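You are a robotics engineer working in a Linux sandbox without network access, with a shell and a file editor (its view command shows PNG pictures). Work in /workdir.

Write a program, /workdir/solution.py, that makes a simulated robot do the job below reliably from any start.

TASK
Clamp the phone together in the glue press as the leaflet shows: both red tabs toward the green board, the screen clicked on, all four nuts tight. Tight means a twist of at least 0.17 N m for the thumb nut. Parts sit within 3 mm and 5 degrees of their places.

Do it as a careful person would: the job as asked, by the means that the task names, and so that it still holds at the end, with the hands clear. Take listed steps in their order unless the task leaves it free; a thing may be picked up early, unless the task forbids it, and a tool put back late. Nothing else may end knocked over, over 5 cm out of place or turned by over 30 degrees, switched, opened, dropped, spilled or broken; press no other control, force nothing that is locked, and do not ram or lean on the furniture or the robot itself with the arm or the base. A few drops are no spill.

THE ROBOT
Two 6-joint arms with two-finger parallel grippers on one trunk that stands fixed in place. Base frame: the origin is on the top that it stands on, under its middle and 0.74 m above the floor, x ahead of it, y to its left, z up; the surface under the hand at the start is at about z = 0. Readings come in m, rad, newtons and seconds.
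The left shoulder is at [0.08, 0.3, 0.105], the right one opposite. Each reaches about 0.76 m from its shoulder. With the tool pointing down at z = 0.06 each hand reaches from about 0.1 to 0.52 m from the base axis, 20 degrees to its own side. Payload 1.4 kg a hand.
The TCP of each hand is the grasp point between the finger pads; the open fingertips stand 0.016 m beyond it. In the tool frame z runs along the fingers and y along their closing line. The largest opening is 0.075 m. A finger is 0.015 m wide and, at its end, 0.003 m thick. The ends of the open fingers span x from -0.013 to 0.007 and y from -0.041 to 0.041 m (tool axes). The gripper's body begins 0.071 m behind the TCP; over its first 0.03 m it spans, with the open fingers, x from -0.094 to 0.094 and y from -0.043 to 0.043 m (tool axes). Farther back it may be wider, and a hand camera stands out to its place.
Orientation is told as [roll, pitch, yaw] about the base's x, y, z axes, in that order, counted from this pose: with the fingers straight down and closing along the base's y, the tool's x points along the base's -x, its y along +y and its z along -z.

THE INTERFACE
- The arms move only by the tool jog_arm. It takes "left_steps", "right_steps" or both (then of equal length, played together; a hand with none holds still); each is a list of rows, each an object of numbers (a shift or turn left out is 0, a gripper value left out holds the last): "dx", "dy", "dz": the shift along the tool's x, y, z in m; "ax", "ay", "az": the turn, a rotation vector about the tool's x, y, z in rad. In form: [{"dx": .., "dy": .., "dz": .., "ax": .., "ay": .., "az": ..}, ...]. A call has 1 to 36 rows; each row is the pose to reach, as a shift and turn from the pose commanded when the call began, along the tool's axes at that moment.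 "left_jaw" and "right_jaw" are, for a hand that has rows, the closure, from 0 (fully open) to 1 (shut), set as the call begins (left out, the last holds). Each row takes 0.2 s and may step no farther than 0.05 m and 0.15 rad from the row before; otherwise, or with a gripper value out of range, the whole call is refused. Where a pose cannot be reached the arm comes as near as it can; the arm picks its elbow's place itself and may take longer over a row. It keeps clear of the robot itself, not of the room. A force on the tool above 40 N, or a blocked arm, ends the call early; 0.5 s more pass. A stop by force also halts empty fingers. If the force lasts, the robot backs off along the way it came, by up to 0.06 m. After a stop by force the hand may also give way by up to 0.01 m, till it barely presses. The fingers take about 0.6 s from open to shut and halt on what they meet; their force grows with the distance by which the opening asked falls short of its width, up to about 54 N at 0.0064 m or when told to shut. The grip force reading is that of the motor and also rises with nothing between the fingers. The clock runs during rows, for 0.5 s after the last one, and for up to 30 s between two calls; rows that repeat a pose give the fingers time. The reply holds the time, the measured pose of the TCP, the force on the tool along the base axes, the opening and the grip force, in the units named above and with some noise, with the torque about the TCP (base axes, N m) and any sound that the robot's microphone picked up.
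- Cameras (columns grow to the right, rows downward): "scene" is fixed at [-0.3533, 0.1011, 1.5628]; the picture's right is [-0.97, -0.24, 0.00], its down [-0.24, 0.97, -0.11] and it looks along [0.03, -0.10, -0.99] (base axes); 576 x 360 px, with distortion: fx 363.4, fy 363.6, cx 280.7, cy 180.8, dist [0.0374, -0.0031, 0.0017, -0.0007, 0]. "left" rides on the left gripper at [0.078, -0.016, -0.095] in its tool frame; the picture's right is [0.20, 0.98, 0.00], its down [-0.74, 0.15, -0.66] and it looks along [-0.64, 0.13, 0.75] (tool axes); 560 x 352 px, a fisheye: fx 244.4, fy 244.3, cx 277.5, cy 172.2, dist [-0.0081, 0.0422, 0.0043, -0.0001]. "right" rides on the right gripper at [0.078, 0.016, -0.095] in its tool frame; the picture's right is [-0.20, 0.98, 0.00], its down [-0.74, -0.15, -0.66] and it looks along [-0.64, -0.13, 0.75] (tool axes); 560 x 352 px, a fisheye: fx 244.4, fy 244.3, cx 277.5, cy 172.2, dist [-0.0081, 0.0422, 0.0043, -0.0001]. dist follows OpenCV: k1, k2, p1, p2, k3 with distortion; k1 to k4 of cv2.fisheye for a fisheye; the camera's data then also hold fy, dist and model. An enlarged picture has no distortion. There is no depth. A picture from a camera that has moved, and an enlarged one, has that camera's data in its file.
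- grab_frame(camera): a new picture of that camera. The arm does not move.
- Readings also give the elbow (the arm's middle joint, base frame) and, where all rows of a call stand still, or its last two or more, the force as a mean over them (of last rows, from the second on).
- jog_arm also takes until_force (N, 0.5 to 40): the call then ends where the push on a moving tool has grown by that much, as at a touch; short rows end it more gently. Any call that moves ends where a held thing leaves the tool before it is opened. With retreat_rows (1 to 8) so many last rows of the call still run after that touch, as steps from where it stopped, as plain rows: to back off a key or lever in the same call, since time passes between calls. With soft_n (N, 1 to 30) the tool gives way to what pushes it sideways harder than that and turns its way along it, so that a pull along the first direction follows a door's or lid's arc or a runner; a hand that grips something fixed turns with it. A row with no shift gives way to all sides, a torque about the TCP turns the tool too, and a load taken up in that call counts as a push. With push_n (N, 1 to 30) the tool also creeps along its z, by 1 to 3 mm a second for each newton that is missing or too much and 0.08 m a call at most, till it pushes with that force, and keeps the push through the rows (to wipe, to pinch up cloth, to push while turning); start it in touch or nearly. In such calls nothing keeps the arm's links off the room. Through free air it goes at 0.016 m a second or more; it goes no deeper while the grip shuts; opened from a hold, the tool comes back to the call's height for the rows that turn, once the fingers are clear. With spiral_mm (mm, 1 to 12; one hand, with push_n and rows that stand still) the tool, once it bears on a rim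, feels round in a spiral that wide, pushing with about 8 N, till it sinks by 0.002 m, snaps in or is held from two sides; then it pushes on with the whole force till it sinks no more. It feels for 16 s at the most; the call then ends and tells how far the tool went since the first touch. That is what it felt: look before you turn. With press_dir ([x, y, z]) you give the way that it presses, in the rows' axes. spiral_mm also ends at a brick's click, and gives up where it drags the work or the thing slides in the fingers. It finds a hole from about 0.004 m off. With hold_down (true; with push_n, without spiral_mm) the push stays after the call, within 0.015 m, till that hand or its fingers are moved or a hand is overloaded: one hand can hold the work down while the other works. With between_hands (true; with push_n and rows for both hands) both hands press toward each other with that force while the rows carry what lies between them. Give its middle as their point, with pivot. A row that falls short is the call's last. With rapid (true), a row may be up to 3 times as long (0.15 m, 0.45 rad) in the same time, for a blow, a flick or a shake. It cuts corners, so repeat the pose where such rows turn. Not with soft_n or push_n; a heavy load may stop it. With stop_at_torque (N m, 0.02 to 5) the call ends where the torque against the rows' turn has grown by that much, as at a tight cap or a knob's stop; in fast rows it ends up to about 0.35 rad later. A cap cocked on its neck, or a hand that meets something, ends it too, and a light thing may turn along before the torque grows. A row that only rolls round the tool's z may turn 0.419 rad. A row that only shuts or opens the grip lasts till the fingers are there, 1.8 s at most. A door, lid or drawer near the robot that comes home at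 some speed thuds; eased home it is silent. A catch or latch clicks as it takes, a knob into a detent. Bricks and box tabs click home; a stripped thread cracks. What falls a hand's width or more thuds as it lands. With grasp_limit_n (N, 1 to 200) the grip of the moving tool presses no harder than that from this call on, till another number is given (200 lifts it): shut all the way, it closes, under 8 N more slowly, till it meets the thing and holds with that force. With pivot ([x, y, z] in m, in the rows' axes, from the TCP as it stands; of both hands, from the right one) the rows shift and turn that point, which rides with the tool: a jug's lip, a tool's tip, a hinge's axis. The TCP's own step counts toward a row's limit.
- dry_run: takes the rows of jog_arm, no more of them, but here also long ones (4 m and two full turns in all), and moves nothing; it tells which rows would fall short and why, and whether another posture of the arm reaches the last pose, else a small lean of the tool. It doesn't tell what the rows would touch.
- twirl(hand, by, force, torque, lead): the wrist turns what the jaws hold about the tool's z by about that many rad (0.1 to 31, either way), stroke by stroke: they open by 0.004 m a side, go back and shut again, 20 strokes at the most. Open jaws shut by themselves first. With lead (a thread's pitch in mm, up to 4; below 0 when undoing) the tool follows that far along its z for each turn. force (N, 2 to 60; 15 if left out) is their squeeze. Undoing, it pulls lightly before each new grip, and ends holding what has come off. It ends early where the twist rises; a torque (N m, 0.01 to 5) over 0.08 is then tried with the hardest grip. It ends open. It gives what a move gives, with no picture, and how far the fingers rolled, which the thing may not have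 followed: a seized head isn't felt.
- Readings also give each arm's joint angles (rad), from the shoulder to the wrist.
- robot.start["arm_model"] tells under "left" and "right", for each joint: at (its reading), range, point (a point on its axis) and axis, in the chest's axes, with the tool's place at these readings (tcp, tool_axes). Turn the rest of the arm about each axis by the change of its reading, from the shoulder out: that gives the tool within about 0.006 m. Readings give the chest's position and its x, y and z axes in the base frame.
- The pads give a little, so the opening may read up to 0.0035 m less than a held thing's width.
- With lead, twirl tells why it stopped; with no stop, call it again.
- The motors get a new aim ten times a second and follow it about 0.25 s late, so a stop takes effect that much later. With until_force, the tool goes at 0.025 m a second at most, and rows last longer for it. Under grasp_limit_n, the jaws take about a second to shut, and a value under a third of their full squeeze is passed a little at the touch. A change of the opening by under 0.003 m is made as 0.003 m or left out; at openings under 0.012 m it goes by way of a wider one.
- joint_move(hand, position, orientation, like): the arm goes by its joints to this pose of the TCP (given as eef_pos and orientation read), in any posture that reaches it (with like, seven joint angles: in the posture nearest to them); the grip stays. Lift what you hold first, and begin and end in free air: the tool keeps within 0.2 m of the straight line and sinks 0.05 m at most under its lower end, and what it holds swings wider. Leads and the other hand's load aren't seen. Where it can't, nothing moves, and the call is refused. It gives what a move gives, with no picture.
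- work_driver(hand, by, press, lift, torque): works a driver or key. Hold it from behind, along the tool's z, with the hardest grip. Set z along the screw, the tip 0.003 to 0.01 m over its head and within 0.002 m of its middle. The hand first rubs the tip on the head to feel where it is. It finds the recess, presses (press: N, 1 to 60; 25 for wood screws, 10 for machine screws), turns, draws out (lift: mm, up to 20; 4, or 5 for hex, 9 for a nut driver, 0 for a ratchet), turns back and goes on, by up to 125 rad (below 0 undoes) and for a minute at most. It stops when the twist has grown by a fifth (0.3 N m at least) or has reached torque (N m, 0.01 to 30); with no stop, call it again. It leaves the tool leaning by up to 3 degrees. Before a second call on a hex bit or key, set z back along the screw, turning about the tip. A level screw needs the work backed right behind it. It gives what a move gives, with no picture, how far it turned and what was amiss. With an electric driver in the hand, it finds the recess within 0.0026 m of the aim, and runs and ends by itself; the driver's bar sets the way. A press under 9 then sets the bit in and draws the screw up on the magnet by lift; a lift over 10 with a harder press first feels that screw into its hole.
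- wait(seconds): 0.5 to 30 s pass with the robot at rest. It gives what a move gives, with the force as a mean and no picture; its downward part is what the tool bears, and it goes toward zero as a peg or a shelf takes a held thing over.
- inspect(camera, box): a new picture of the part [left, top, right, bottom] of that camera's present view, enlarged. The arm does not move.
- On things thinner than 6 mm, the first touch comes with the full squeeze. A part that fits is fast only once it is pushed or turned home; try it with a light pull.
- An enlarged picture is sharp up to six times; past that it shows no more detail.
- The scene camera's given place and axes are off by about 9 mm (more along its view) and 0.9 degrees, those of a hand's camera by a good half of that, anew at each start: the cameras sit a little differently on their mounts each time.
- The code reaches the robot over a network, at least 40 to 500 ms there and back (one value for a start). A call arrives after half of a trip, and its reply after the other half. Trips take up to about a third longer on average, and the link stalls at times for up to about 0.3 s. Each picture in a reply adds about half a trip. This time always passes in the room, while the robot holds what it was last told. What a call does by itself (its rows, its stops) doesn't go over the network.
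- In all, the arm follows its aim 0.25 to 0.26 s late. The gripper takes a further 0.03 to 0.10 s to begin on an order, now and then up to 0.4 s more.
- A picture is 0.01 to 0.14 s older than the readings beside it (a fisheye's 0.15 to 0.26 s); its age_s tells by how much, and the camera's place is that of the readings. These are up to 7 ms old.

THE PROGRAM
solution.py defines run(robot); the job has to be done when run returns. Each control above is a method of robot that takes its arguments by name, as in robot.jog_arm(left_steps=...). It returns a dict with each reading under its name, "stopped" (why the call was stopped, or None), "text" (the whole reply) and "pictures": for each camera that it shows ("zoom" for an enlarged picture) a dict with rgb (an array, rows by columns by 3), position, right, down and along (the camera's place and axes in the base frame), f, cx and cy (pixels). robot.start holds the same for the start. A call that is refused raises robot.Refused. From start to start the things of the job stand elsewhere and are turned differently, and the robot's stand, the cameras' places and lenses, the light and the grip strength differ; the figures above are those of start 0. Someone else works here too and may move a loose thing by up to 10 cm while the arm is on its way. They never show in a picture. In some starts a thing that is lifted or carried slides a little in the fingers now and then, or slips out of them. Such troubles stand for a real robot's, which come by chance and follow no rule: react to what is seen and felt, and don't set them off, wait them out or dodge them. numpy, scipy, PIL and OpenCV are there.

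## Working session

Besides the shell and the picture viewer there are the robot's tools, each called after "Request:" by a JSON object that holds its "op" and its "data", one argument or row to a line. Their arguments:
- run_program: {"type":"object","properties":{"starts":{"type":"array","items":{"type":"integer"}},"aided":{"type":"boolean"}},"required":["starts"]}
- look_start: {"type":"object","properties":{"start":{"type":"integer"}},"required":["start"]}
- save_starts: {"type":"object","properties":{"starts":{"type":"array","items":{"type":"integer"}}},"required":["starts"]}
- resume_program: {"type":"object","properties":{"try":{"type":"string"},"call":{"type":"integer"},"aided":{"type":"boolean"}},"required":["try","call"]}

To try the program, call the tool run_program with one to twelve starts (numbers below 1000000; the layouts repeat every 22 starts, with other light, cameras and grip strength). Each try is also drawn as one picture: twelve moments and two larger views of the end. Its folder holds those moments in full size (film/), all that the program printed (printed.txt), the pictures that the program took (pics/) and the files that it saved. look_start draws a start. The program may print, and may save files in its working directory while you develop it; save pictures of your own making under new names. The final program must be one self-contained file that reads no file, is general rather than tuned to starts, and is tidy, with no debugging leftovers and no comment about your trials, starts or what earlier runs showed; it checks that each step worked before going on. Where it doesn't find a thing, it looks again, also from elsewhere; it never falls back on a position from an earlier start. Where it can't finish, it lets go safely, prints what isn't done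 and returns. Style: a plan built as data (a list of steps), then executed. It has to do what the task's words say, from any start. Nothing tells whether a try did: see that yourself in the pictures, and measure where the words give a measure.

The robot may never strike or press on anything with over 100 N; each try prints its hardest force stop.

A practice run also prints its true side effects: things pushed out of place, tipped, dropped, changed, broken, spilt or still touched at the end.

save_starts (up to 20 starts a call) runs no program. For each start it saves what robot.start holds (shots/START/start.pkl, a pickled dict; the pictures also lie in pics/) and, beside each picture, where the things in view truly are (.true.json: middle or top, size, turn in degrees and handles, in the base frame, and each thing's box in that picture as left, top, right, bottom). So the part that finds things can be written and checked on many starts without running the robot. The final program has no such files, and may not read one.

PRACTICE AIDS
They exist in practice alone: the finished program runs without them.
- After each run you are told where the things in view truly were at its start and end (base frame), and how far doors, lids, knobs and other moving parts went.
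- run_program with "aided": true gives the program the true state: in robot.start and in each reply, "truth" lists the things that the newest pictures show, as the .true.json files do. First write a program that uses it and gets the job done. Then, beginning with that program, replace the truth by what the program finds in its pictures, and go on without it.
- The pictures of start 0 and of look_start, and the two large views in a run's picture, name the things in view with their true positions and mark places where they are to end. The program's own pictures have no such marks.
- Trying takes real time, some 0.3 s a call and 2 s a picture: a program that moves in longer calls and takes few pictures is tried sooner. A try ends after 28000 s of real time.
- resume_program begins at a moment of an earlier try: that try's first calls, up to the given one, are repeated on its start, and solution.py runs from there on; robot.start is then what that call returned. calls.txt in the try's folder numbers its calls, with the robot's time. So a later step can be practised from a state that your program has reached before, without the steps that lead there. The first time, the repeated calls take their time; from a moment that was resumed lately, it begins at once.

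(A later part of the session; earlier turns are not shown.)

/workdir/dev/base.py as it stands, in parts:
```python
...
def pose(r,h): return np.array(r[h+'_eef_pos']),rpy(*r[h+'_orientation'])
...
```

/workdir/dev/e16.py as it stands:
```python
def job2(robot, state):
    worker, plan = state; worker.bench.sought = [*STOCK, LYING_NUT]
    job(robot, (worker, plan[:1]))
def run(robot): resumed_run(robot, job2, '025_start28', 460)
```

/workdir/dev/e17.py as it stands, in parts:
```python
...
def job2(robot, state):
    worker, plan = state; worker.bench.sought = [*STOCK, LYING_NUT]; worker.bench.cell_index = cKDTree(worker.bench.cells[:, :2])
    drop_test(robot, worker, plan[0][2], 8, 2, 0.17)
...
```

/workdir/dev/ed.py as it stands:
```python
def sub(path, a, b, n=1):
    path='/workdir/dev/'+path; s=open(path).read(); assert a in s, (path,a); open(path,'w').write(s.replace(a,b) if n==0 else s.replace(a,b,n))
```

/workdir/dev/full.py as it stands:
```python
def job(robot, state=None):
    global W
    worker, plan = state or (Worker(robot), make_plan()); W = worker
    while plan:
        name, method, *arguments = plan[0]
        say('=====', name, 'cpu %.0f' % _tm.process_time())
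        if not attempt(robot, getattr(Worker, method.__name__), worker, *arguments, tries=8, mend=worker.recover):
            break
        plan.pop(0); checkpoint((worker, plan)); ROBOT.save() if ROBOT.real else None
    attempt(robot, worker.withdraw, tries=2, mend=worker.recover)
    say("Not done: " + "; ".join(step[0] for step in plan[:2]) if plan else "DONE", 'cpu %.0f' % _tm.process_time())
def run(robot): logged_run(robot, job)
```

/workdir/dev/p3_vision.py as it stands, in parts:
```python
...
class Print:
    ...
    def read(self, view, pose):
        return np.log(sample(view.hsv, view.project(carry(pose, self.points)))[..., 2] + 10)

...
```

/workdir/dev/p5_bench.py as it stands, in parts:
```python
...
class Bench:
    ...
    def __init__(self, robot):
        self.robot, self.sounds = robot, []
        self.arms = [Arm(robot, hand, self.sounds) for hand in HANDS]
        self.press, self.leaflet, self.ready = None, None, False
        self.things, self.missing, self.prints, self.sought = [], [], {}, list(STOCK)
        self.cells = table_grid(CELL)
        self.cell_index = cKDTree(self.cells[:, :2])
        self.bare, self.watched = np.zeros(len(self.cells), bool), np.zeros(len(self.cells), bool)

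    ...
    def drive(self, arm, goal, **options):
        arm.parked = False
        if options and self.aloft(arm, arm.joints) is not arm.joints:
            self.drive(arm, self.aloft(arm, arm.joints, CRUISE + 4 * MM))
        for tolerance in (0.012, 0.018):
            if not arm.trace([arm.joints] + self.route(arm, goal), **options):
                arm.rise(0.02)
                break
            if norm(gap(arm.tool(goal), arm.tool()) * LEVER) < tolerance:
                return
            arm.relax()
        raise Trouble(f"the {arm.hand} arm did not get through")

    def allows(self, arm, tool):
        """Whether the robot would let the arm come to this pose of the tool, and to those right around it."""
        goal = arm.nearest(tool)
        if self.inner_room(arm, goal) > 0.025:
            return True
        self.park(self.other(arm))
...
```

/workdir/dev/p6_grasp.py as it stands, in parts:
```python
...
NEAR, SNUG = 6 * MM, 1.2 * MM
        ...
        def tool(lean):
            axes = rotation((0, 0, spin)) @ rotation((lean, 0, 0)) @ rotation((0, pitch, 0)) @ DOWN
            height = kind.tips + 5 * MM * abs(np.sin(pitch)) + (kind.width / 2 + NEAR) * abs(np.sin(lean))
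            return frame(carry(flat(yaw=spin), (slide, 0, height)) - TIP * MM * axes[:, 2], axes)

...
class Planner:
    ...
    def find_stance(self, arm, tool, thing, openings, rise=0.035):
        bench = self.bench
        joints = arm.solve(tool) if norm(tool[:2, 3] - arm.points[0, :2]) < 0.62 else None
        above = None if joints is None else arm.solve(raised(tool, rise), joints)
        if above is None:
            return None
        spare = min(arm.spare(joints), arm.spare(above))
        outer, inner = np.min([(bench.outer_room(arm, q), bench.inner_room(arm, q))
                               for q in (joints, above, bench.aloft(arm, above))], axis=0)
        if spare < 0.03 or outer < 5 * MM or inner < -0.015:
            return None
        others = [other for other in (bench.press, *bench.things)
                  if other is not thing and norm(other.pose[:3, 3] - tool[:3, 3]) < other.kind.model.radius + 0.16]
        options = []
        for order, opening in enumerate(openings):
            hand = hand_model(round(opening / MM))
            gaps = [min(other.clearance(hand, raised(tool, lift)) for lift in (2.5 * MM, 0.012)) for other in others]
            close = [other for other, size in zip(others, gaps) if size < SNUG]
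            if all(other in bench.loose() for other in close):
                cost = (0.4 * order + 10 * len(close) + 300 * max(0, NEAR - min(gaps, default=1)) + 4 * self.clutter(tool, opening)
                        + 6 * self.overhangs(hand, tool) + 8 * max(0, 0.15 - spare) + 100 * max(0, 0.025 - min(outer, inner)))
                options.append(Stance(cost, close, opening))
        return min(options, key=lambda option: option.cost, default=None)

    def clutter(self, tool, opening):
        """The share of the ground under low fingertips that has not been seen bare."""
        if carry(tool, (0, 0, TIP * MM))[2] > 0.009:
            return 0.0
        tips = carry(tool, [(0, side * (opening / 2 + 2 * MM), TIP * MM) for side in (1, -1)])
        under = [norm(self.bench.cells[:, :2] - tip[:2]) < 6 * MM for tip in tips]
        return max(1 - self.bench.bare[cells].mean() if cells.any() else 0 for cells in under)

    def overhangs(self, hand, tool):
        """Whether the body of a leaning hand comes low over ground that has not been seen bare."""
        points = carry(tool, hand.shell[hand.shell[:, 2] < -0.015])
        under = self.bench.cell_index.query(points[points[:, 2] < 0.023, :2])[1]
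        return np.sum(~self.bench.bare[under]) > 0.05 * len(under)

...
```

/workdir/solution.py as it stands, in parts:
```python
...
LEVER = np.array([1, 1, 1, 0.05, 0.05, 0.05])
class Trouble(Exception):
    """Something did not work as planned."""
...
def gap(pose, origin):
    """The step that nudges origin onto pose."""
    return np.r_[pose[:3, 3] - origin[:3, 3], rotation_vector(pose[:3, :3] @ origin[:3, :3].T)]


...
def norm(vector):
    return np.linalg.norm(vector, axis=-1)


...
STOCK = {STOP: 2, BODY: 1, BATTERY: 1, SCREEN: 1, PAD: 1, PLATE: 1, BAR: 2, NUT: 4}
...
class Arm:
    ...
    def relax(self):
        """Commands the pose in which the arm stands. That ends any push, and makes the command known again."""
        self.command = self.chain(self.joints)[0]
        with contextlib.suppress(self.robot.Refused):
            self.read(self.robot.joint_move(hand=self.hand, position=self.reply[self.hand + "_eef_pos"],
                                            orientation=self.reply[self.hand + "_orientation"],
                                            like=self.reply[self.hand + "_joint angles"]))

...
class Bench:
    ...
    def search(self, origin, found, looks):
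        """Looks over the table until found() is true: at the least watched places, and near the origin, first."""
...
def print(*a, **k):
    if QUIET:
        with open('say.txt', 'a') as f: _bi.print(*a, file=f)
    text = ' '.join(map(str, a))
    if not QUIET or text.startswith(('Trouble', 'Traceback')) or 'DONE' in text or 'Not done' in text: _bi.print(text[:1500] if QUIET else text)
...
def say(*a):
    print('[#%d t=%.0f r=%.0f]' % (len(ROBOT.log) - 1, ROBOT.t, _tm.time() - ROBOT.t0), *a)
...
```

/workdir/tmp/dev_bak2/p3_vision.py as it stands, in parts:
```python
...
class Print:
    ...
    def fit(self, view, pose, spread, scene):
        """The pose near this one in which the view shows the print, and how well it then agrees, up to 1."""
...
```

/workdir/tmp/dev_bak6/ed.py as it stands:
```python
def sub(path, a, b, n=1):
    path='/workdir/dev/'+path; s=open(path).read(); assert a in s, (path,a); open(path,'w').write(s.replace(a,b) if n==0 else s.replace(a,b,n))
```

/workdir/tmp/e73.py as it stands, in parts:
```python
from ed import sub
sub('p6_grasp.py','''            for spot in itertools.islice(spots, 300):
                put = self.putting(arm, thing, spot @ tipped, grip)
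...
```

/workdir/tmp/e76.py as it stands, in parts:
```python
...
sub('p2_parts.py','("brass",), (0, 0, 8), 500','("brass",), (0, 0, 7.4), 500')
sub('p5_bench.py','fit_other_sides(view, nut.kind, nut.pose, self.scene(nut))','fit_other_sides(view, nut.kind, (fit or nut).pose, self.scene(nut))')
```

```bash
cd /workdir; cat dev/p3_vision.py
```

```text
# ---------------------------------------------------------------- pictures

HUES = {"red": (357, 13, 0.5), "orange": (24, 10, 0.6), "brass": (45, 11, 0.56),
        "green": (130, 35, 0.3), "blue": (224, 19, 0.27)}
SHADES = {*HUES, "knurl", "black", "inside", "grey"}
GLOSSY = ["red", "orange"]
TABLE_COLOUR = np.array([165, 155, 130], np.float32)


def ramp(value, low, high):
    return np.clip((value - low) / (high - low), 0, 1)


class View:
    """One picture, with its colours scaled by balance, where its camera stood, and what rides on that."""

    def __init__(self, picture, pose, balance=1.0, riders=()):
        self.image = cv2.GaussianBlur(picture["rgb"].astype(np.float32) * np.float32(balance), (0, 0), 0.7)
        self.f, self.centre = picture["f"], np.array([picture["cx"], picture["cy"]]) - 0.5
        self.fisheye = picture["dist"] if picture.get("model") == "fisheye" else None
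        self.pose, self.riders = pose, riders
        self.size = np.array(self.image.shape[1::-1])
        self.hsv = cv2.cvtColor(self.image, cv2.COLOR_RGB2HSV)
        self.shades = {}

    def pixels(self, plane):
        """Pixels of points on the plane at unit distance before the camera."""
        if self.fisheye is not None:
            plane = fisheye_bend(plane, self.fisheye)
        return plane * self.f + self.centre

    def project(self, points):
        local = carry(inverse(self.pose), points)
        return self.pixels(local[..., :2] / np.maximum(local[..., 2:], 1e-4))

    def at_height(self, pixels, height):
        """The points at that height which these pixels show."""
        plane = (pixels - self.centre) / self.f
        if self.fisheye is not None:
            table = np.tan(np.linspace(0, 1.4, 200))
            bent = fisheye_bend(table[:, None], self.fisheye)[:, 0]
            plane = unit(plane) * np.interp(norm(plane), bent, table)[..., None]
        rays = plane @ self.pose[:3, :2].T + self.pose[:3, 2]
        return self.pose[:3, 3] + rays * (height - self.pose[2, 3]) / np.minimum(rays[..., 2:], -1e-3)

    def scale(self, point):
        """Pixels to a metre of level ground near that point."""
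        origin, *steps = self.project(point + MM * np.array([[0, 0, 0], [1, 0, 0], [0, 1, 0]]))
        return np.sqrt(abs(np.linalg.det(steps - origin))) / MM

    def shows(self, pixels, margin=2):
        inside = np.all((pixels > margin) & (pixels < self.size - 1 - margin), axis=-1)
        return inside if self.fisheye is None else inside & (norm(pixels - self.centre) < 1.12 * self.f)

    def with_riders(self, scene):
        return [*scene, *((rider, self.pose @ place) for rider, place in self.riders)]

    def shade(self, colour):
        """How much each pixel looks like that colour, from 0 to 1."""
        if colour not in self.shades:
            hue, saturation, value = np.moveaxis(self.hsv, 2, 0)
            if colour in HUES:
                middle, spread, least = HUES[colour]
                shade = (ramp(np.abs(wrapped(hue - middle, 360)), spread * 1.2, spread * 0.8)
                         * ramp(saturation, least - 0.08, least + 0.08) * ramp(value, 18, 30))
            elif colour == "knurl":
                disc = cv2.getStructuringElement(cv2.MORPH_ELLIPSE, (int(0.026 * self.f) * 2 + 1,) * 2)
                glint = cv2.dilate(self.shade("brass"), disc) * np.maximum(ramp(saturation, 0.33, 0.43) * (np.abs(hue - 48) < 16),
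                                                                           ramp(value / np.median(value), 1.3, 1.45))
                shade = cv2.morphologyEx(np.maximum(self.shade("brass"), glint), cv2.MORPH_CLOSE, disc)
            elif colour == "black":
                shade = ramp(value, 75, 50) * ramp(saturation * value, 24, 14)
            elif colour == "inside":
                shade = ramp(value, 105, 75) * ramp(saturation * value, 40, 25)
            elif colour == "grey":
                warmth = (self.image[..., 0] - self.image[..., 2]) / np.maximum(value, 1)
                shade = ramp(value, 60, 85) * ramp(saturation, 0.3, 0.2) * ramp(warmth, 0.14, 0.08)
            else:
                shade = (ramp(np.abs(hue - 42), 30, 20) * ramp(np.abs(saturation - 0.27), 0.22, 0.16)
                         * ramp(value, 45, 65))
            self.shades[colour] = shade.astype(np.float32)
        return self.shades[colour]


def camera_pose(picture):
    return frame(picture["position"], nearest_rotation(np.c_[picture["right"], picture["down"], picture["along"]]))


def colour_balance(picture):
    """The scaling that gives the table in this picture its standard colour."""
    view = View(picture, camera_pose(picture))
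    pixels = view.project(table_grid(0.01))
    pixels = pixels[view.shows(pixels)][None]
    (hue, saturation, value), colours = sample(view.hsv, pixels)[0].T, sample(view.image, pixels)[0]
    warm = (np.abs(hue - 45) < 45) & (saturation < 0.5) & (value > 0.6 * np.percentile(value, 70))
    return TABLE_COLOUR / np.median(colours[warm] if warm.sum() > 50 else colours, axis=0)


def table_grid(step):
    """Points on the part of the table where the hands can work."""
    x, y = np.meshgrid(np.arange(-0.06, 0.57, step), np.arange(-0.54, 0.54, step))
    return np.c_[x.ravel(), y.ravel(), np.zeros(x.size)]


def fisheye_bend(plane, dist):
    radius = np.maximum(norm(plane), 1e-9)
    angle = np.arctan(radius)
    return plane * (angle * np.polyval([*dist[::-1], 1], angle ** 2) / radius)[..., None]


def sample(image, pixels):
    pixels = pixels.astype(np.float32)
    return cv2.remap(image, pixels[..., 0], pixels[..., 1], cv2.INTER_LINEAR, borderMode=cv2.BORDER_REPLICATE)


def first_hits(camera, plane, scene):
    """Depth and colour of what the rays through these points meet first; scene holds (model, pose)."""
    rays = np.c_[plane, np.ones(len(plane))]
    depth, colour = np.full(len(rays), np.inf), np.full(len(rays), "", "U8")
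    for model, pose in scene:
        local = inverse(pose) @ camera
        eye, turned = local[:3, 3], rays @ local[:3, :3].T
        near = np.flatnonzero(norm(np.cross(unit(turned), model.middle - eye)) < model.radius)
        if len(near):
            way, met = model.cast(eye, turned[near])
            closer = way < depth[near]
            depth[near[closer]], colour[near[closer]] = way[closer], met[closer]
    return depth, colour


def visible_edges(view, model, pose, scene):
    """The model's edge points that the view should show: index, place and outward normal."""
    local = inverse(view.pose) @ pose
    eye = inverse(local)[:3, 3]
    facing = [np.sum(n * unit(eye - model.points), 1) for n in model.normals]
    grazing = (np.sum(model.normals[0] * model.normals[1], 1) < 0.5) & (np.maximum(*facing) < 0.15) & np.isin(model.colours, GLOSSY)
    index = np.flatnonzero(np.where(model.rim, facing[0] > 0.15, ((facing[0] > 0) != (facing[1] > 0)) & ~grazing))
    points = carry(local, model.points[index])
    plane = points[:, :2] / np.maximum(points[:, 2:], 1e-4)
    keep = (points[:, 2] > 0.02) & view.shows(view.pixels(plane), 4)
    index, points, plane = index[keep], points[keep], plane[keep]

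    def seen(directions):
        turned = directions @ local[:3, :3].T
        return turned[:, :2] - plane * turned[:, 2:]

    along = seen(model.tangents[index])
    normal = unit(along[:, ::-1] * [1, -1])
    inward = np.where((facing[0][index] > 0)[:, None], model.inward[0][index], model.inward[1][index])
    normal *= -np.sign(np.sum(normal * seen(inward), 1))[:, None]
    side = normal * 2.5 / view.f
    depth, colour = first_hits(view.pose, np.vstack([plane, plane + side, plane - side]), [(model, pose)])
    depth, colour = depth.reshape(3, -1), colour.reshape(3, -1)
    keep = (depth[0] > points[:, 2] - 1.5 * MM) & (norm(along) > 0.2)
    keep &= model.rim[index] & (colour[1] != model.colours[index]) | ~model.rim[index] & (
        (colour[1] != model.colours[index]) & (depth[1] > points[:, 2] - 8 * MM))
    scene = view.with_riders(scene)
    if scene:
        depth, colour = first_hits(view.pose, np.vstack([plane + 2 * side, plane - 2 * side]), scene)
        keep &= depth.reshape(2, -1).min(0) > points[:, 2] - 1.5 * MM
        keep &= colour[:len(plane)] != model.colours[index]
    return index[keep], plane[keep], normal[keep]


def match_edges(view, model, pose, scene, reach):
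    """Looks up to reach pixels across each visible edge point for that edge in the picture.

    Gives the points' indices, their normals, how far out the edge lies and how clear it is.
    """
    index, plane, normal = visible_edges(view, model, pose, scene)
    if not len(index):
        return index, normal, np.zeros(0), np.zeros(0)
    steps = np.arange(-reach - 4, reach + 5)
    pixels = view.pixels(plane[:, None] + normal[:, None] * steps[:, None] / view.f)
    profile = sample(view.image, pixels)
    change = np.zeros(profile.shape[:2])
    change[:, 1:-1] = norm(profile[:, 2:] - profile[:, :-2]) / 2
    score = change / (change + 0.08 * norm(profile) + 3)
    for colour in set(model.colours[index]) & SHADES:
        rows = model.colours[index] == colour
        shade = sample(view.shade(colour), pixels[rows])
        fall = np.zeros(shade.shape)
        fall[:, 4:-4] = (shade[:, :-8] + shade[:, 1:-7] + shade[:, 2:-6]
                         - shade[:, 8:] - shade[:, 7:-1] - shade[:, 6:-2]) / 3
        score[rows] *= (0.12 if reach > 4 else 0.25 if colour in HUES else 0.5) + np.maximum(fall, 0)
    peak = (change >= np.roll(change, 1, 1)) & (change > np.roll(change, -1, 1)) & (change > 1.5)
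    score *= peak * view.shows(pixels, 1) * (np.abs(steps) <= reach) * np.exp(-0.5 * (steps / reach) ** 2)
    rows, best = np.arange(len(index)), np.clip(score.argmax(1), 1, len(steps) - 2)
    before, at, after = (change[rows, best + k] for k in (-1, 0, 1))
    offset = steps[best] + np.clip(0.5 * (before - after) / np.minimum(before - 2 * at + after, -1e-6), -0.5, 0.5)
    return index, normal, offset, np.minimum(score[rows, best] / 0.25, 1)


class Fit:
    """A fitted pose: the share and number of edge points that agree, their weight, and its information matrix."""

    def __init__(self, pose, support, count, weight, information):
        self.pose, self.support, self.count, self.weight, self.information = pose, support, count, weight, information


def fit_pose(views, model, start, spread, scene=(), reaches=(12, 6, 3, 2), expected=None):
    """Moves the model from start until its edges lie on the pictures' edges.

    spread is how far the pose may lie from the expected one: six standard deviations along the
    outer axes, or a covariance matrix.
    """
    pose, expected = start, start if expected is None else expected
    prior = np.linalg.inv(spread) if np.ndim(spread) == 2 else np.diag(1 / np.square(spread))
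    for reach in reaches:
        slopes, offsets, clarity = [], [], []
        for view in views:
            index, normal, offset, clear = match_edges(view, model, pose, scene, reach)
            world = carry(pose, model.points[index])
            local = carry(inverse(view.pose), world)
            pull = np.c_[normal, -np.sum(normal * local[:, :2], 1) / local[:, 2]] * view.f / local[:, 2:]
            pull = pull @ view.pose[:3, :3].T
            slopes.append(np.c_[pull, np.cross(world - pose[:3, 3], pull)])
            offsets.append(offset)
            clarity.append(clear)
        slopes, offsets, clarity = np.vstack(slopes), np.concatenate(offsets), np.concatenate(clarity)
        step, rest = np.zeros(6), offsets
        for width in np.geomspace(reach * 1.5, max(1.2, reach * 0.35), 6):
            weight = clarity * np.maximum(1 - (rest / width) ** 2, 0) ** 2 / max(1.0, reach * 0.4) ** 2
            information = slopes.T @ (slopes * weight[:, None])
            step = np.linalg.solve(information + prior, slopes.T @ (weight * offsets) + prior @ gap(expected, pose))
            rest = offsets - slopes @ step
        pose = nudged(pose, step)
    agree = (np.abs(rest) < 1.3) & (clarity > 0.25)
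    strain = gap(pose, expected)
    weight = np.sum(agree * clarity * (1 - 0.3 * rest ** 2)) - 0.5 * strain @ prior @ strain
    return Fit(pose, agree.sum() / max(len(agree), 1), int(agree.sum()), weight, information)


def fit_closely(views, model, pose, spread, scene, far=4 * MM):
    """The best of several fits that begin at the pose and around it, and find edges up to far from it."""
    camera = views[0].pose
    reach = int(np.clip(far * views[0].f / norm(pose[:3, 3] - camera[:3, 3]), 10, 45))
    shifts = np.vstack([np.zeros(3), np.eye(3), -np.eye(3)]) * [0.5 * far, 0.5 * far, far] @ camera[:3, :3].T
    fits = [fit_pose(views, model, frame(shift) @ pose, spread, scene, (*first, 8, 5, 3, 2), pose)
            for shift, first in [(shifts[0], (reach, reach, reach // 2))] + [(shift, (reach // 2,)) for shift in shifts]]
    return max(fits, key=lambda fit: fit.weight)


def likeness(view, kind, pose, scene, probe=1.5 * MM, shifts=np.zeros((1, 2))):
    """How well each of the kind's colours ends at its edges, from -1 to 1, for each shift in the picture."""
    index, plane, normal = visible_edges(view, kind.model, pose, scene)
    across = normal * max(2.6 / view.f, probe / norm(pose[:3, 3] - view.pose[:3, 3]))
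    contrast = np.zeros((len(kind.colours), len(shifts)))
    for k, colour in enumerate(kind.colours):
        rows = np.flatnonzero(kind.model.colours[index] == colour)
        rows = rows[::len(rows) // 50 + 1]
        if len(rows) > 5:
            inner, outer = (sample(view.shade(colour), view.pixels(plane[rows] + side * across[rows]) + shifts[:, None])
                            for side in (-1, 1))
            contrast[k] = (inner - outer).mean(1)
    return contrast


def patches(view, kind):
    """The outlines of patches that have the kind's first colour and about its size."""
    mask = (view.shade(kind.colours[0]) > 0.5).astype(np.uint8)
    count, labels, stats, centres = cv2.connectedComponentsWithStats(mask)
    for label in 1 + np.flatnonzero(stats[1:, cv2.CC_STAT_AREA] > 15):
        point = view.at_height(centres[label], kind.spot[2])
        area = stats[label, cv2.CC_STAT_AREA] / view.scale(point) ** 2
        steep = unit(view.pose[:3, 3] - point)[2] > 0.45
        if steep and -0.09 < point[0] < 0.64 and abs(point[1]) < 0.6 and 0.25 < area / kind.area < 5:
            yield cv2.convexHull(np.argwhere(labels == label)[:, ::-1].astype(np.int32))


def guesses(view, kind, outline, height, scene):
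    """Level poses at that height for a thing whose spot lies within the outline, best first."""
    step = max(2 * MM, kind.model.radius / 22)
    middle = view.at_height(outline[:, 0].mean(0), height + kind.spot[2])
    stride = max(1, int(step * view.scale(middle)))
    mask = cv2.fillConvexPoly(np.zeros(view.size[::-1], np.uint8), outline, 1)
    places = np.vstack([np.argwhere(mask[::stride, ::stride])[:, ::-1] * stride, outline[:1, 0]]).astype(float)
    turns = np.arange(0, 2 * np.pi / kind.symmetry, 2 * step / kind.model.radius) if kind.symmetry else [0.0]
    found = []
    for yaw in turns:
        scores = likeness(view, kind, flat(*middle, yaw) @ frame(-kind.spot), scene, 1.3 * step,
                          places - view.project(middle)).mean(0)
        for _ in range(STOCK.get(kind, 1)):
            best = scores.argmax()
            point = view.at_height(places[best], height + kind.spot[2])
            found.append((scores[best], flat(*point, yaw) @ frame(-kind.spot)))
            scores = np.where(norm(places - places[best]) < 8 * stride, -1, scores)
    return [pose for score, pose in sorted(found, key=lambda pair: -pair[0]) if score > 0.25]


def refit(view, kind, pose, scene, shift, turn, tilt=None):
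    """Fits a thing that lies within about that shift and turn of the pose; None if it isn't there."""
    tilt = turn if tilt is None else tilt
    distance = norm(pose[:3, 3] - view.pose[:3, 3])
    reach = int(np.clip(1.5 * np.hypot(shift, turn * kind.model.radius) * view.f / distance, 4, 40))
    reaches = [r for r in (reach, reach * 2 // 3, reach // 3) if r > 3] + [3, 2]
    spread = [shift] * 3 + [tilt, tilt, turn if kind.symmetry else 0.001]
    fit = fit_pose([view], kind.model, pose, spread, scene, reaches)
    fit.contrast = likeness(view, kind, fit.pose, scene)[:, 0]
    sharpness = min(1, view.scale(fit.pose[:3, 3]) * MM / 1.2)
    fit.merit = fit.count * (fit.support - 0.4) * fit.contrast.mean() * sharpness
    return fit if fit.support > 0.5 and fit.count > 15 and fit.contrast.mean() > 0.3 else None


def fit_resting(view, kind, pose, scene, shift=3 * MM):
    """Fits a thing in a close picture: level, unless it clearly leans. None if it isn't there."""
    turn = 0.04 if kind.symmetry else 0.001
    level = fit_closely([view], kind.model, levelled(pose), [shift] * 3 + [0.012, 0.012, turn], scene)
    leaning = fit_closely([view], kind.model, pose, [2 * shift] * 3 + [0.15, 0.15, 2 * turn], scene, 8 * MM)
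    fit = leaning if leaning.weight > 1.12 * level.weight + 3 and leaning.support > level.support - 0.05 else level
    good = fit.support > 0.55 and fit.count > 20 and likeness(view, kind, fit.pose, scene).mean() > 0.25
    return fit if good else None


def fit_loose(view, kind, pose, scene):
    """Fits a loose thing in a close picture. After a weak fit it tries a long thing farther along, and a lying nut leaning."""
    fits, moves = [fit_resting(view, kind, pose, scene)], []
    if kind.length > WIDEST:
        moves = [flat(slide) for slide in (-0.026, -0.013, 0.013, 0.026)]
    elif kind is LYING_NUT:
        moves = [frame(kind.model.middle, rotation((0, lean, 0))) @ frame(-kind.model.middle) for lean in (-0.8, -0.4, 0.4, 0.8)]
    if not (fits[0] and fits[0].support > 0.78):
        fits += [fit_resting(view, kind, pose @ move, scene) for move in moves]
    return max(filter(None, fits), key=lambda fit: fit.weight, default=None)


def fit_other_sides(view, kind, pose, scene):
    """Yields (kind, fit) for the other sides that a nut in a close picture may lie on."""
    for other in (NUT, UPTURNED_NUT, LYING_NUT):
        if other is kind:
            continue
        if LYING_NUT in (kind, other):
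            starts = [fit.pose for fit in detect(view, other, scene, pose[2, 3], lambda point: norm(point[:2] - pose[:2, 3]) > 0.02)]
        else:
            starts = [raised(pose, kind.spot[2] - other.spot[2])]
        fit = starts and fit_loose(view, other, starts[0], scene)
        if fit and norm(gap(fit.pose, pose)[:2]) < 0.015:
            yield other, fit


def alike(kind, pose, other, shift, turn):
    """Whether two poses of a thing are the same but for that shift and turn."""
    step = gap(pose, other)
    yaw = wrapped(yaw_of(pose) - yaw_of(other), 2 * np.pi / kind.symmetry) if kind.symmetry else 0
    return norm(step[:3]) < shift and abs(yaw) < turn and norm(pose[:3, 2] - other[:3, 2]) < turn


def plainly_shows(view, kind, pose, scene):
    """Whether a thing in that pose would show large enough, from above, and mostly uncovered."""
    middle = carry(pose, kind.model.middle)
    if not view.shows(view.project(carry(pose, kind.spot)), 8) or unit(view.pose[:3, 3] - middle)[2] < 0.6:
        return False
    edges = len(visible_edges(view, kind.model, pose, scene)[0])
    return view.scale(middle) * MM > 0.7 and edges > 0.15 * len(kind.model.points)


def heights_behind(view, outline, scene):
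    """The heights at which a thing that shows within the outline may lie on the scene's things."""
    local = carry(inverse(view.pose), view.at_height(np.vstack([outline[:, 0], outline[:, 0].mean(0)]), 0))
    plane = local[:, :2] / local[:, 2:]
    depth = first_hits(view.pose, plane, scene)[0]
    met = np.isfinite(depth)
    heights = carry(view.pose, np.c_[plane, np.ones(len(plane))][met] * depth[met, None])[:, 2]
    return np.arange(0.019, heights.max(initial=0) + 0.007, 0.012)


def detect(view, kind, scene, height=7 * MM, skip=lambda point: False):
    """Fits of the things of this kind that the view may show, best first; but not at points to skip."""
    found = []
    for outline in patches(view, kind):
        levels = [height, *heights_behind(view, outline, scene)]
        if any(all(map(skip, view.at_height(outline[:, 0], level + kind.spot[2]))) for level in levels):
            continue
        for level in levels:
            tried = []
            for pose in guesses(view, kind, outline, level, scene):
                if len(tried) < 2 + STOCK.get(kind, 1) and not any(alike(kind, pose, other, 0.012, 0.35) for other in tried):
                    tried.append(pose)
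                    found.append(refit(view, kind, pose, scene, 5 * MM, 0.07))
    return sorted((fit for fit in found if fit and fit.contrast[0] > 0.44), key=lambda fit: -fit.merit)


class Print:
    """The print on a flat thing's top face, learned from one picture, to find its pose where its edges hardly show.

    It is sound if the thing lay flat on the table then, since only there is its pose seen well enough.
    """

    def __init__(self, view, model, fit, scene):
        x, y = np.meshgrid(*(np.arange(model.low[k] + 1.5 * MM, model.high[k] - 1.5 * MM, 0.33 * MM) for k in (0, 1)))
        self.points = np.dstack([x, y, np.full(x.shape, model.high[2])])
        self.face, self.clear = self.read(view, fit.pose), self.uncovered(view, fit.pose, scene)
        self.merit = fit.count * self.clear.mean()
        self.sound = bool(tilt_of(fit.pose) < 0.04 and fit.pose[2, 3] < 6 * MM and self.merit > 90)

    def read(self, view, pose):
        return np.log(sample(view.hsv, view.project(carry(pose, self.points)))[..., 2] + 10)

    def uncovered(self, view, pose, scene):
        local = carry(inverse(view.pose) @ pose, self.points).reshape(-1, 3)
        plane = local[:, :2] / local[:, 2:]
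        clear = (first_hits(view.pose, plane, view.with_riders(scene))[0] > local[:, 2] - 2 * MM) & view.shows(view.pixels(plane))
        return cv2.erode(clear.reshape(self.points.shape[:2]).astype(np.uint8), np.ones((19, 19))) > 0

    @staticmethod
    def pattern(face, blur):
        """The face's detail of about that size, with its contrast evened out."""
        detail = cv2.GaussianBlur(face, (0, 0), blur) - cv2.GaussianBlur(face, (0, 0), 2.5 * blur)
        return detail / np.sqrt(cv2.GaussianBlur(detail ** 2, (0, 0), 10) + 0.03 ** 2)

    def sharpen(self, view, fit, scene):
        """Moves the fit to where the view shows the print, or lowers its support if the view doesn't show it."""
        pose, clear = fit.pose, self.clear & self.uncovered(view, fit.pose, scene)
        prior = np.diag((LEVER / (3 * MM)) ** 2)
        if clear.mean() < 0.25:
            return
        for blur in (6, 6, 6, 3.5, 3.5, 3.5, 2, 2, 2, 1.3, 1.3, 1.3):
            wanted, nudges = self.pattern(self.face, blur)[clear], np.diag(0.1 * MM * blur / LEVER)
            seen, *moved = (self.pattern(self.read(view, nudged(pose, step)), blur)[clear] for step in (np.zeros(6), *nudges, *-nudges))
            slopes = (np.array(moved[:6]) - moved[6:]).T / (2 * np.diag(nudges))
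            weight = 1 / (1 + 4 * (wanted - seen) ** 2) / blur ** 2
            pose = nudged(pose, np.linalg.solve(slopes.T @ (slopes * weight[:, None]) + prior,
                                                slopes.T @ (weight * (wanted - seen)) + prior @ gap(fit.pose, pose)))
        agreement = np.corrcoef(seen, wanted)[0, 1]
        say('  print', round(agreement, 2), round(clear.mean(), 2), mm(gap(pose, fit.pose)))
        if agreement > 0.75:
            fit.pose, fit.support = pose, max(fit.support, agreement)
        else:
            fit.support *= 0.75
```

```bash
cd /workdir; cat dev/p1_model.py; cat dev/build.sh; cat tmp/nutviews.py; cat tmp/t86.py
```

```text
# ---------------------------------------------------------------- solid models

class Solid:
    """A convex piece, given by its corners in mm.

    edges tells which of its edges pictures show well: "outline", "upper" (the outline without
    its foot), "top" (the rim of its upper face) or "none". A solid that is not opaque is only a
    mark on another one.
    """

    def __init__(self, corners, colour, edges="outline", opaque=True):
        self.corners = np.array(corners, float) * MM
        self.colour, self.edges, self.opaque = colour, edges, opaque
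        self.hull = ConvexHull(self.corners)
        self.planes = np.unique(self.hull.equations.round(7), axis=0)

    def edge_list(self):
        """Each edge as its two ends and the normals of the two faces that meet there."""
        normals = self.hull.equations[:, :3]
        for face, corners in enumerate(self.hull.simplices):
            for k, other in enumerate(self.hull.neighbors[face]):
                first, second = normals[face], normals[other]
                if self.edges == "top":
                    wanted = first[2] > 0.9999 >= second[2]
                else:
                    wanted = self.edges != "none" and face < other and first @ second < 0.99999
                    wanted &= self.edges == "outline" or min(first[2], second[2]) > -0.9
                if wanted:
                    yield *self.corners[np.delete(corners, k)], first, second


class Model:
    """Solids joined to one rigid thing, with points sampled along their edges."""

    def __init__(self, solids, spacing=2.0):
        self.solids = solids
        opaque = [s for s in solids if s.opaque]
        self.planes = np.vstack([s.planes for s in opaque])
        self.first_plane = np.cumsum([0] + [len(s.planes) for s in opaque[:-1]])
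        self.solid_colours = np.array([s.colour for s in opaque])
        self.corners = np.vstack([s.corners for s in opaque])
        self.low, self.high = self.corners.min(0), self.corners.max(0)
        self.middle = (self.low + self.high) / 2
        self.radius = norm(self.corners - self.middle).max()
        rows, colours = [], []
        for index, solid in enumerate(solids):
            for a, b, first, second in solid.edge_list():
                length = norm(b - a)
                count = max(1, int(length / MM / spacing)) if length > 0.25 * spacing * MM else 0
                inward = [np.cross(n, b - a) / length for n in (first, second)]
                inward = [d * -np.sign(d @ n) for d, n in zip(inward, (second, first))]
                for share in (np.arange(count) + 0.5) / max(count, 1):
                    rows.append(np.r_[a + share * (b - a), (b - a) / length, first, second,
                                      inward[0], inward[1], solid.edges == "top", index])
                    colours.append(solid.colour)
        rows = np.array(rows).reshape(-1, 20)
        self.points, self.tangents = rows[:, 0:3], rows[:, 3:6]
        self.normals, self.inward = (rows[:, 6:9], rows[:, 9:12]), (rows[:, 12:15], rows[:, 15:18])
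        self.rim, self.owner, self.colours = rows[:, 18] > 0, rows[:, 19].astype(int), np.array(colours)
        shell = np.vstack([self.corners, self.points])
        self.shell = shell[np.unique(np.round(shell / (3 * MM)), axis=0, return_index=True)[1]]

    def cast(self, eye, rays):
        """For rays from eye (own frame): the way to the first hit in ray lengths, and its colour."""
        slope = (rays @ self.planes[:, :3].T).astype(np.float32)
        slope[slope == 0] = 1e-12
        way = -(self.planes[:, :3] @ eye + self.planes[:, 3]).astype(np.float32) / slope
        enter = np.maximum.reduceat(np.where(slope < 0, way, -np.inf), self.first_plane, axis=1)
        leave = np.minimum.reduceat(np.where(slope > 0, way, np.inf), self.first_plane, axis=1)
        enter[(enter > leave) | (enter <= 0)] = np.inf
        return enter.min(1), self.solid_colours[enter.argmin(1)]

    def distance(self, points):
        """At least how far each point (own frame) is from the solids; below zero inside."""
        outside = points @ self.planes[:, :3].T + self.planes[:, 3]
        return np.maximum.reduceat(outside, self.first_plane, axis=1).min(1)


def clearance(first, first_pose, second, second_pose):
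    """About how far two models are apart, up to 0.08 m; below zero where they overlap."""
    least = 0.08
    between = inverse(second_pose) @ first_pose
    for model, other, pose in ((first, second, between), (second, first, inverse(between))):
        points = carry(pose, model.shell)
        points = points[np.all((points > other.low - least) & (points < other.high + least), axis=1)]
        least = other.distance(points).min(initial=least)
    return least


def rectangle(length, width, x=0.0, y=0.0, round_by=0.0):
    centres = [(x + sx * (length / 2 - round_by), y + sy * (width / 2 - round_by))
               for sx, sy in ((1, 1), (-1, 1), (-1, -1), (1, -1))]
    if not round_by:
        return np.array(centres)
    return np.array([np.add(c, round_by * np.array([np.cos(a), np.sin(a)]))
                     for k, c in enumerate(centres) for a in (k + np.linspace(0, 1, 6)) * np.pi / 2])


def octagon(length, width, cut):
    return np.vstack([rectangle(length, width - 2 * cut), rectangle(length - 2 * cut, width)])


def circle(diameter, x=0.0, y=0.0, sides=16):
    angles = np.arange(sides) * 2 * np.pi / sides
    radius = diameter / (1 + np.cos(np.pi / sides))
    return np.c_[x + radius * np.cos(angles), y + radius * np.sin(angles)]


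def layers(*outlines):
    """Corners from (outline, height) pairs."""
    return np.vstack([np.c_[outline, np.full(len(outline), z)] for outline, z in outlines])


def prism(outline, bottom, top, colour, edges="outline"):
    return Solid(layers((outline, bottom), (outline, top)), colour, edges)


def slab(length, width, bottom, top, round_by, colour, edges="outline"):
    """A box whose upper and upright edges are rounded."""
    turns = np.array([0, 0.4, 0.7, 1]) * np.pi / 2
    insets, drops = round_by * (1 - np.cos(turns)), round_by * (1 - np.sin(turns))
    rings = [(octagon(length - 2 * i, width - 2 * i, 0.6 * round_by), top - d) for i, d in zip(insets, drops)]
    return Solid(layers((rings[0][0], bottom), *rings), colour, edges)


def mark(outline, height, colour):
    return Solid(layers((outline, height), (outline, height + 0.02)), colour, "top", opaque=False)


#!/bin/sh
cd /workdir; cat dev/p[0-9]*.py dev/wrap.py "$@" > solution.py; python -c "import ast;ast.parse(open('solution.py').read())"
import sys,re; sys.path.insert(0,'/workdir/dev'); from lab import *; import lab
def view_at(w,log,n):
    cam=log[n][1]['camera']; arm=next(a for a in w.bench.arms if a.hand==cam)
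    k=max(k for k in range(n) if not isinstance(log[k][2],str) and cam+'_joint angles' in log[k][2]); arm.read(log[k][2])
    p=list(lab._unpack(log[n][2])['pictures'].values())[0]
    return View(p,arm.camera(),arm.balance,[(hand_model(round(arm.opening/MM)),arm.fingers)])
def close_nuts(run):
    log=load(run); lab.ROBOT=Logged(None,log,None); kind=None
    cks=sorted(int(f[-7:-4].lstrip('_')) for f in glob.glob('/workdir/runs/%s/ck_*'%run)); cur=None
    for l in open('/workdir/runs/%s/say.txt'%run):
        if '] plan ' in l: kind='nut' in l
        m=re.match(r'\[#(\d+) .*  close .* at \[(.*?)\]',l)
        if m and kind:
            n=int(m[1]); c=max(k for k in cks if k<=n)
            if c!=cur: w,_=lab.load_state('/workdir/runs/%s/ck_%03d.pkl'%(run,c)); cur=c
            p=np.array(m[2].split(),float); pose=flat(*p[:3]*MM)
            scene=[(t.kind.model,t.pose) for t in (w.bench.press,w.bench.leaflet,*w.bench.things) if not(t.kind is NUT and norm(t.pose[:2,3]-pose[:2,3])<.03)]
            t=true_at(log,n,'nut',pose[:3,3])
            yield n,view_at(w,log,n),pose,scene,t and t['tilt']
if __name__=='__main__':
  for run in sys.argv[1:]:
    for n,v,pose,scene,tilt in close_nuts(run):
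        out=[]
        for k,dz in((NUT,0),(UPTURNED_NUT,3.6*MM)):
            f=fit_resting(v,k,raised(pose,dz),scene); out.append('None' if f is None else '%.2f %3d w%5.1f z%5.1f'%(f.support,f.count,f.weight,f.pose[2,3]/MM))
        d=detect(v,LYING_NUT,scene,0)
        print(run,n,'tilt',tilt,'steep %.2f'%unit(v.pose[:3,3]-pose[:3,3])[2],' | '.join(out),'| lying',['%.2f %d'%(f.support,f.count) for f in d[:1]],flush=True)
import sys; sys.path.insert(0,'/workdir/tmp'); from nutviews import *
for run in sys.argv[1:]:
    out=[]
    for n,v,pose,scene,tilt in close_nuts(run):
        f=fit_loose(v,NUT,pose,scene); o=dict(fit_other_sides(v,NUT,pose,scene)); s=lambda f:round(f.weight*f.support) if f else 0
        a,u,l=s(f),s(o.get(UPTURNED_NUT)),s(o.get(LYING_NUT))
        out.append('%d/%d/%d%s'%(a,u,l,' <<<SWITCH(tilt %s #%d)'%(tilt,n) if max(u,l)>(1.1*a+2 if f else 35) else ''))
    print(run,*out,flush=True)
```

```bash
cd /workdir; cp -r dev tmp/dev_bak7; cat > tmp/ed1.py <<'EOF'
from ed import sub
sub('p3_vision.py', '''    return max(filter(None, fits), key=lambda fit: fit.weight, default=None)


def fit_other_sides''', '''    fits = [fit for fit in fits if fit and abs(fit.pose[2, 0]) < np.sin(np.radians(62))]
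    return max(fits, key=lambda fit: fit.weight, default=None)


def fit_other_sides''')
sub('p5_bench.py', '''        self.things, self.missing, self.prints, self.sought = [], [], {}, list(STOCK)
''', '''        self.things, self.missing, self.prints, self.sought, self.balks = [], [], {}, list(STOCK), []
''')
sub('p5_bench.py', '''            arm.relax()
        raise Trouble(f"the {arm.hand} arm did not get through")
''', '''            arm.relax()
        self.balks.append((arm, arm.tool(goal)))
        raise Trouble(f"the {arm.hand} arm did not get through")

    def balked(self, arm, tool):
        """How often the arm has not got through to this pose of the tool, at whichever height."""
        return sum(other is arm and norm(gap(tool, pose) * LEVER * [1, 1, 0, 1, 1, 1]) < 0.012 for other, pose in self.balks)
''')
sub('p6_grasp.py', '''                cost = (0.4 * order + 10 * len(close) + 300 * max(0, NEAR - min(gaps, default=1)) + 4 * self.clutter(tool, opening)
                        + 6 * self.overhangs(hand, tool) + 8 * max(0, 0.15 - spare) + 100 * max(0, 0.025 - min(outer, inner)))
''', '''                cost = (0.4 * order + 10 * len(close) + 300 * max(0, NEAR - min(gaps, default=1))
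                        + 4 * self.clutter(tool, opening) + 6 * self.overhangs(hand, tool) + 3 * bench.balked(arm, tool)
                        + 8 * max(0, 0.15 - spare) + 100 * max(0, 0.025 - min(outer, inner)))
''')
EOF
PYTHONPATH=dev python tmp/ed1.py
sed -i 's/worker.bench.sought = \[\*STOCK, LYING_NUT\];/worker.bench.sought = [*STOCK, LYING_NUT]; worker.bench.balks = [];/' dev/e17.py dev/e16.py; dev/build.sh dev/full.py dev/e17.py; python tmp/undef.py solution.py
```

```text
undefined set()
unused {'persistent_load', '__getattr__', 'persistent_id'}
unknown attrs set()
unread attrs {'owner'}
```

Request:
{"op": "resume_program", "data": {
  "try": "025_start28",
  "call": 460,
  "aided": true
}}

```text
start 28: the program ran to its end; ended at 1625 s after 208 calls; force stops 0; side effects: none; picture: runs/029_start28/film.png
truly, at the start (base frame, m): end stop middle [0.394, 0.181, 0.013], turned -99.0 degrees; end stop middle [0.365, 0.095, 0.013], turned 12.0 degrees; open phone body middle [0.263, 0.284, 0.015], turned -81.0 degrees; slim battery middle [0.37, 0.39, 0.01], turned 72.0 degrees; press pad middle [0.233, -0.173, 0.016], turned -83.0 degrees; pressure plate middle [0.325, -0.161, 0.025], turned -83.0 degrees; clamp bar middle [0.396, -0.152, 0.017], turned 7.0 degrees; clamp bar middle [0.446, -0.145, 0.017], turned 7.0 degrees; replacement screen middle [0.358, 0.298, 0.013], turned -81.0 degrees; thumb nut middle [0.466, 0.017, 0.007], turned 178.0 degrees; thumb nut middle [0.444, 0.068, 0.007], turned -167.0 degrees; parts rest middle [0.355, 0.298, 0.006], turned -81.0 degrees; parts rest middle [0.335, -0.16, 0.006], turned -83.0 degrees; scrap tray middle [0.37, 0.56, 0.012], turned -90.0 degrees; leaflet middle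 [0.614, 0.06, 0.133], turned -90.0 degrees; cracked lcd middle [0.24, 0.57, 0.015], turned -90.0 degrees
truly, at the end (base frame, m): end stop middle [0.265, -0.007, 0.025], turned -90.0 degrees; end stop middle [0.265, 0.127, 0.025], turned 90.0 degrees; pressure plate middle [0.265, 0.06, 0.05], turned -90.0 degrees; clamp bar middle [0.265, 0.096, 0.048], turned 90.0 degrees; clamp bar middle [0.265, 0.024, 0.048], turned -90.0 degrees; thumb nut middle [0.39, 0.062, 0.007], turned -158.0 degrees; thumb nut middle [0.503, 0.115, 0.012], turned -161.0 degrees; leaflet middle [0.614, 0.06, 0.133], turned -90.0 degrees; parts rest middle [0.355, 0.298, 0.006], turned -81.0 degrees; parts rest middle [0.332, -0.157, 0.006], turned -83.0 degrees
Trouble: a nut lies on another side than it seemed.
Trouble: there is no way to take the lying nut.
Trouble-free marker: fetch 0 True in 140 s #522 cpu 29
Trouble-free marker: dropped at [ 0.184 -0.013  0.095] [([0.066, 0.022, 0.012], 90)] [('thumb nut', array([0.065, 0.016, 0.002]))]
Trouble-free marker: fetch 1 True in 193 s #591 cpu 159
Trouble-free marker: dropped at [0.299 0.133 0.095] [([0.066, 0.022, 0.012], 90), ([0.503, 0.115, 0.012], 90)] [('lying nut', array([0.065, 0.01 , 0.   ]))]
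Trouble: there is no way to take the lying nut.
Trouble: there is no way to take the lying nut.
Trouble: there is no way to take the lying nut.
Trouble: there is no way to take the lying nut.
Trouble: there is no way to take the lying nut.
Trouble: there is no way to take the lying nut.
Trouble: there is no way to take the lying nut.
Trouble: there is no way to take the lying nut.
Trouble-free marker: fetch 2 False in 188 s #669 cpu 222
```

```bash
cd /workdir; cat > tmp/ed2.py <<'EOF'
from ed import sub
sub('p1_model.py', "for index, solid in enumerate(solids):", "for solid in solids:")
sub('p1_model.py', 'solid.edges == "top", index])', 'solid.edges == "top"])')
sub('p1_model.py', "reshape(-1, 20)", "reshape(-1, 19)")
sub('p1_model.py', "self.rim, self.owner, self.colours = rows[:, 18] > 0, rows[:, 19].astype(int), np.array(colours)", "self.rim, self.colours = rows[:, 18] > 0, np.array(colours)")
sub('p3_vision.py', '''    """Fits a loose thing in a close picture. After a weak fit it tries a long thing farther along, and a lying nut leaning."""
''', '''    """Fits a loose thing in a close picture, but not as standing on its end. None if it isn't there.

    After a weak fit it tries a long thing farther along, and a lying nut leaning.
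    """
''')
EOF
PYTHONPATH=dev python tmp/ed2.py
cat > dev/final.py <<'EOF'
"""builds the clean solution.py from the parts"""
import glob, ast, re
text = ''.join(open(f).read() for f in sorted(glob.glob('/workdir/dev/p[0-9]*.py')))
for node in ast.walk(ast.parse(text)):
    if isinstance(node, ast.Call) and getattr(node.func, 'id', '') == 'say':
        assert node.lineno == node.end_lineno
        calls = {ast.unparse(c.func).split('.')[-1] for c in ast.walk(node) if isinstance(c, ast.Call)}
        odd = calls - {'say', 'mm', 'gap', 'round', 'eye', 'tool', 'inverse', 'len', 'median', 'frame', 'raised', 'std', 'camera', 'index', 'mean', 'loose', 'aim', 'inner_room', 'nearest'}
        assert not odd, (node.lineno, odd)
lines = [l for l in text.split('\n') if not l.lstrip().startswith('say(')]
text = '\n'.join(lines).rstrip('\n') + '\n'
ast.parse(text); assert not re.search(r'\b(say|mm)\(', text)
open('/workdir/solution.py', 'w').write(text)
print(len(lines), 'lines; over 120:', sum(len(l) > 120 for l in lines), 'max', max(map(len, lines)))
EOF
python dev/final.py; python tmp/undef.py solution.py; awk 'length>120 {print NR": "$0}' solution.py
```

```text
2415 lines; over 120: 39 max 136
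undefined set()
unused set()
unknown attrs set()
unread attrs set()
363: UPTURNED_NUT = Kind("upturned nut", upturned_nut_solids(), ("brass",), (0, 0, 7.4), 500, 0, 23.6, 2.5, 30, True, 1.0, NUT)
386:                prism(circle(76, -44, sides=8), -150, -100, "black"), prism(circle(140, -44, sides=8), -280, -150, "black")]
457:                 glint = cv2.dilate(self.shade("brass"), disc) * np.maximum(ramp(saturation, 0.33, 0.43) * (np.abs(hue - 48) < 16),
525:     grazing = (np.sum(model.normals[0] * model.normals[1], 1) < 0.5) & (np.maximum(*facing) < 0.15) & np.isin(model.colours, GLOSSY)
629:             for shift, first in [(shifts[0], (reach, reach, reach // 2))] + [(shift, (reach // 2,)) for shift in shifts]]
713:         moves = [frame(kind.model.middle, rotation((0, lean, 0))) @ frame(-kind.model.middle) for lean in (-0.8, -0.4, 0.4, 0.8)]
726:             starts = [fit.pose for fit in detect(view, other, scene, pose[2, 3], lambda point: norm(point[:2] - pose[:2, 3]) > 0.02)]
770:                 if len(tried) < 2 + STOCK.get(kind, 1) and not any(alike(kind, pose, other, 0.012, 0.35) for other in tried):
795:         clear = (first_hits(view.pose, plane, view.with_riders(scene))[0] > local[:, 2] - 2 * MM) & view.shows(view.pixels(plane))
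812:             seen, *moved = (self.pattern(self.read(view, nudged(pose, step)), blur)[clear] for step in (np.zeros(6), *nudges, *-nudges))
1010:         self.fingers = inverse(camera) @ fit_pose([still, sharp], tips, best.pose, spread, (), (5, 3, 2), np.eye(4)).pose
1030:             return "fall short" not in self.robot.dry_run(**self.steps([self.chain(joints)[0] for joints in path]))["text"]
1084:         """Circles about joint angles that lie a little deeper than the hand can go, so that its load finds its guides."""
1270:         return sum(other is arm and norm(gap(tool, pose) * LEVER * [1, 1, 0, 1, 1, 1]) < 0.012 for other, pose in self.balks)
1280:         return (min(self.outer_room(arm, joints) for joints in path) > min(3 * MM, self.outer_room(arm, arm.joints) - MM)
1402:         """Moves the press and the leaflet so that, on the whole, the shoulders and the hands are where they are read."""
1404:         hands = [(arm.tool(joints)[:3, 3], arm.chain(joints)[0][:3, 3]) for arm in self.arms for joints, _ in arm.first_views]
1428:             fits = filter(None, [refit(view, thing.kind, thing.pose, self.scene(thing), 4 * MM, 0.05) for view in plain])
1441:                     claims += [Thing(kind, fit.pose, fit.merit) for fit in detect(view, kind, self.scene(*loose), skip=explained)]
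1471:         """Makes sure, by a close picture and the nut's fit in it, that the nut lies on the side that it was thought to."""
1557:     """Corners of ways between these joint angles: direct, drawn in or reaching out, with the hand turned early or late."""
1648:         if self.known[key] and any(other is arm and norm(gap(tool, pose) * LEVER) < 2.5 * MM for other, pose in self.barred):
1766:         """A Grasp that sets the thing down on a free spot: one from which way(thing) finds a further Grasp, if it is given."""
1894:         suits = self.can_turn(seat) if seat.kind is NUT else lambda arm, goal, grip: seat.kind.span(grip) == seat.kind.width
1921:                                and min(thing.clearance(kind.model, raised(grasp.goal, lift)) for lift in (0, 0.01)) < 3 * MM]
1931:                 and other is not thing and min(other.clearance(model, raised(thing.pose, lift * MM)) for lift in (2, 4, 7)) < -0.5 * MM]
1934:         """Ends with a thing of the kind in one hand, held for that way, and returns the grasp. Clears the way as needed.
1990:         """Fits the held thing in a picture from its hand. The farther it seems to have slid, the clearer it has to show."""
1995:             fits.append(fit_closely([view], thing.kind.model, tool @ arm.first_grip, turn @ np.diag(spread ** 2) @ turn.T,
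2086:         return miss[2] > -4 * MM and np.all(np.less([norm(miss[:2]) / MM, miss[2] / MM, np.degrees(norm(miss[3:]))], limits))
2092:         for joints in itertools.chain(places, itertools.islice(bench.viewpoints(arm, point, (0.2, 0.24, 0.28)), 0, 7, 6)):
2109:         return min(self.bench.arms, key=lambda arm: norm(self.bench.press.pose[:3, 3] - arm.points[0]) + 0.15 * arm.parked)
2129:         """Presses on the middle of the screen until its clips snap. If they don't, it and the part under it are laid anew."""
2137:                    for arm in bench.arms for tool in tools for stance in [self.planner.stance(arm, tool, screen, [0.0])] if stance]
2164:             return (joints is not None and arm.solve(raised(tool, 0.028), joints) is not None and arm.spare(joints) > 0.04
2165:                     and bench.outer_room(arm, joints) > 0.01 and bench.inner_room(arm, joints) > -0.01 and bench.allows(arm, tool))
2169:             stud.sweeps[arm] = max((list(run) for good, run in itertools.groupby(yaws, free) if good), key=len, default=[])
2179:             return tilt_of(grip) < 0.02 and any(abs(wrapped(yaw - free)) < TURN_STEP / 2 for free in sweeps[arm][:-stroke])
2285:                 free = self.stroke(arm, over_nut(point, yaw), point, min(length, stud.angle_to(NUT_FREE)), stop_at_torque=0.18)
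```

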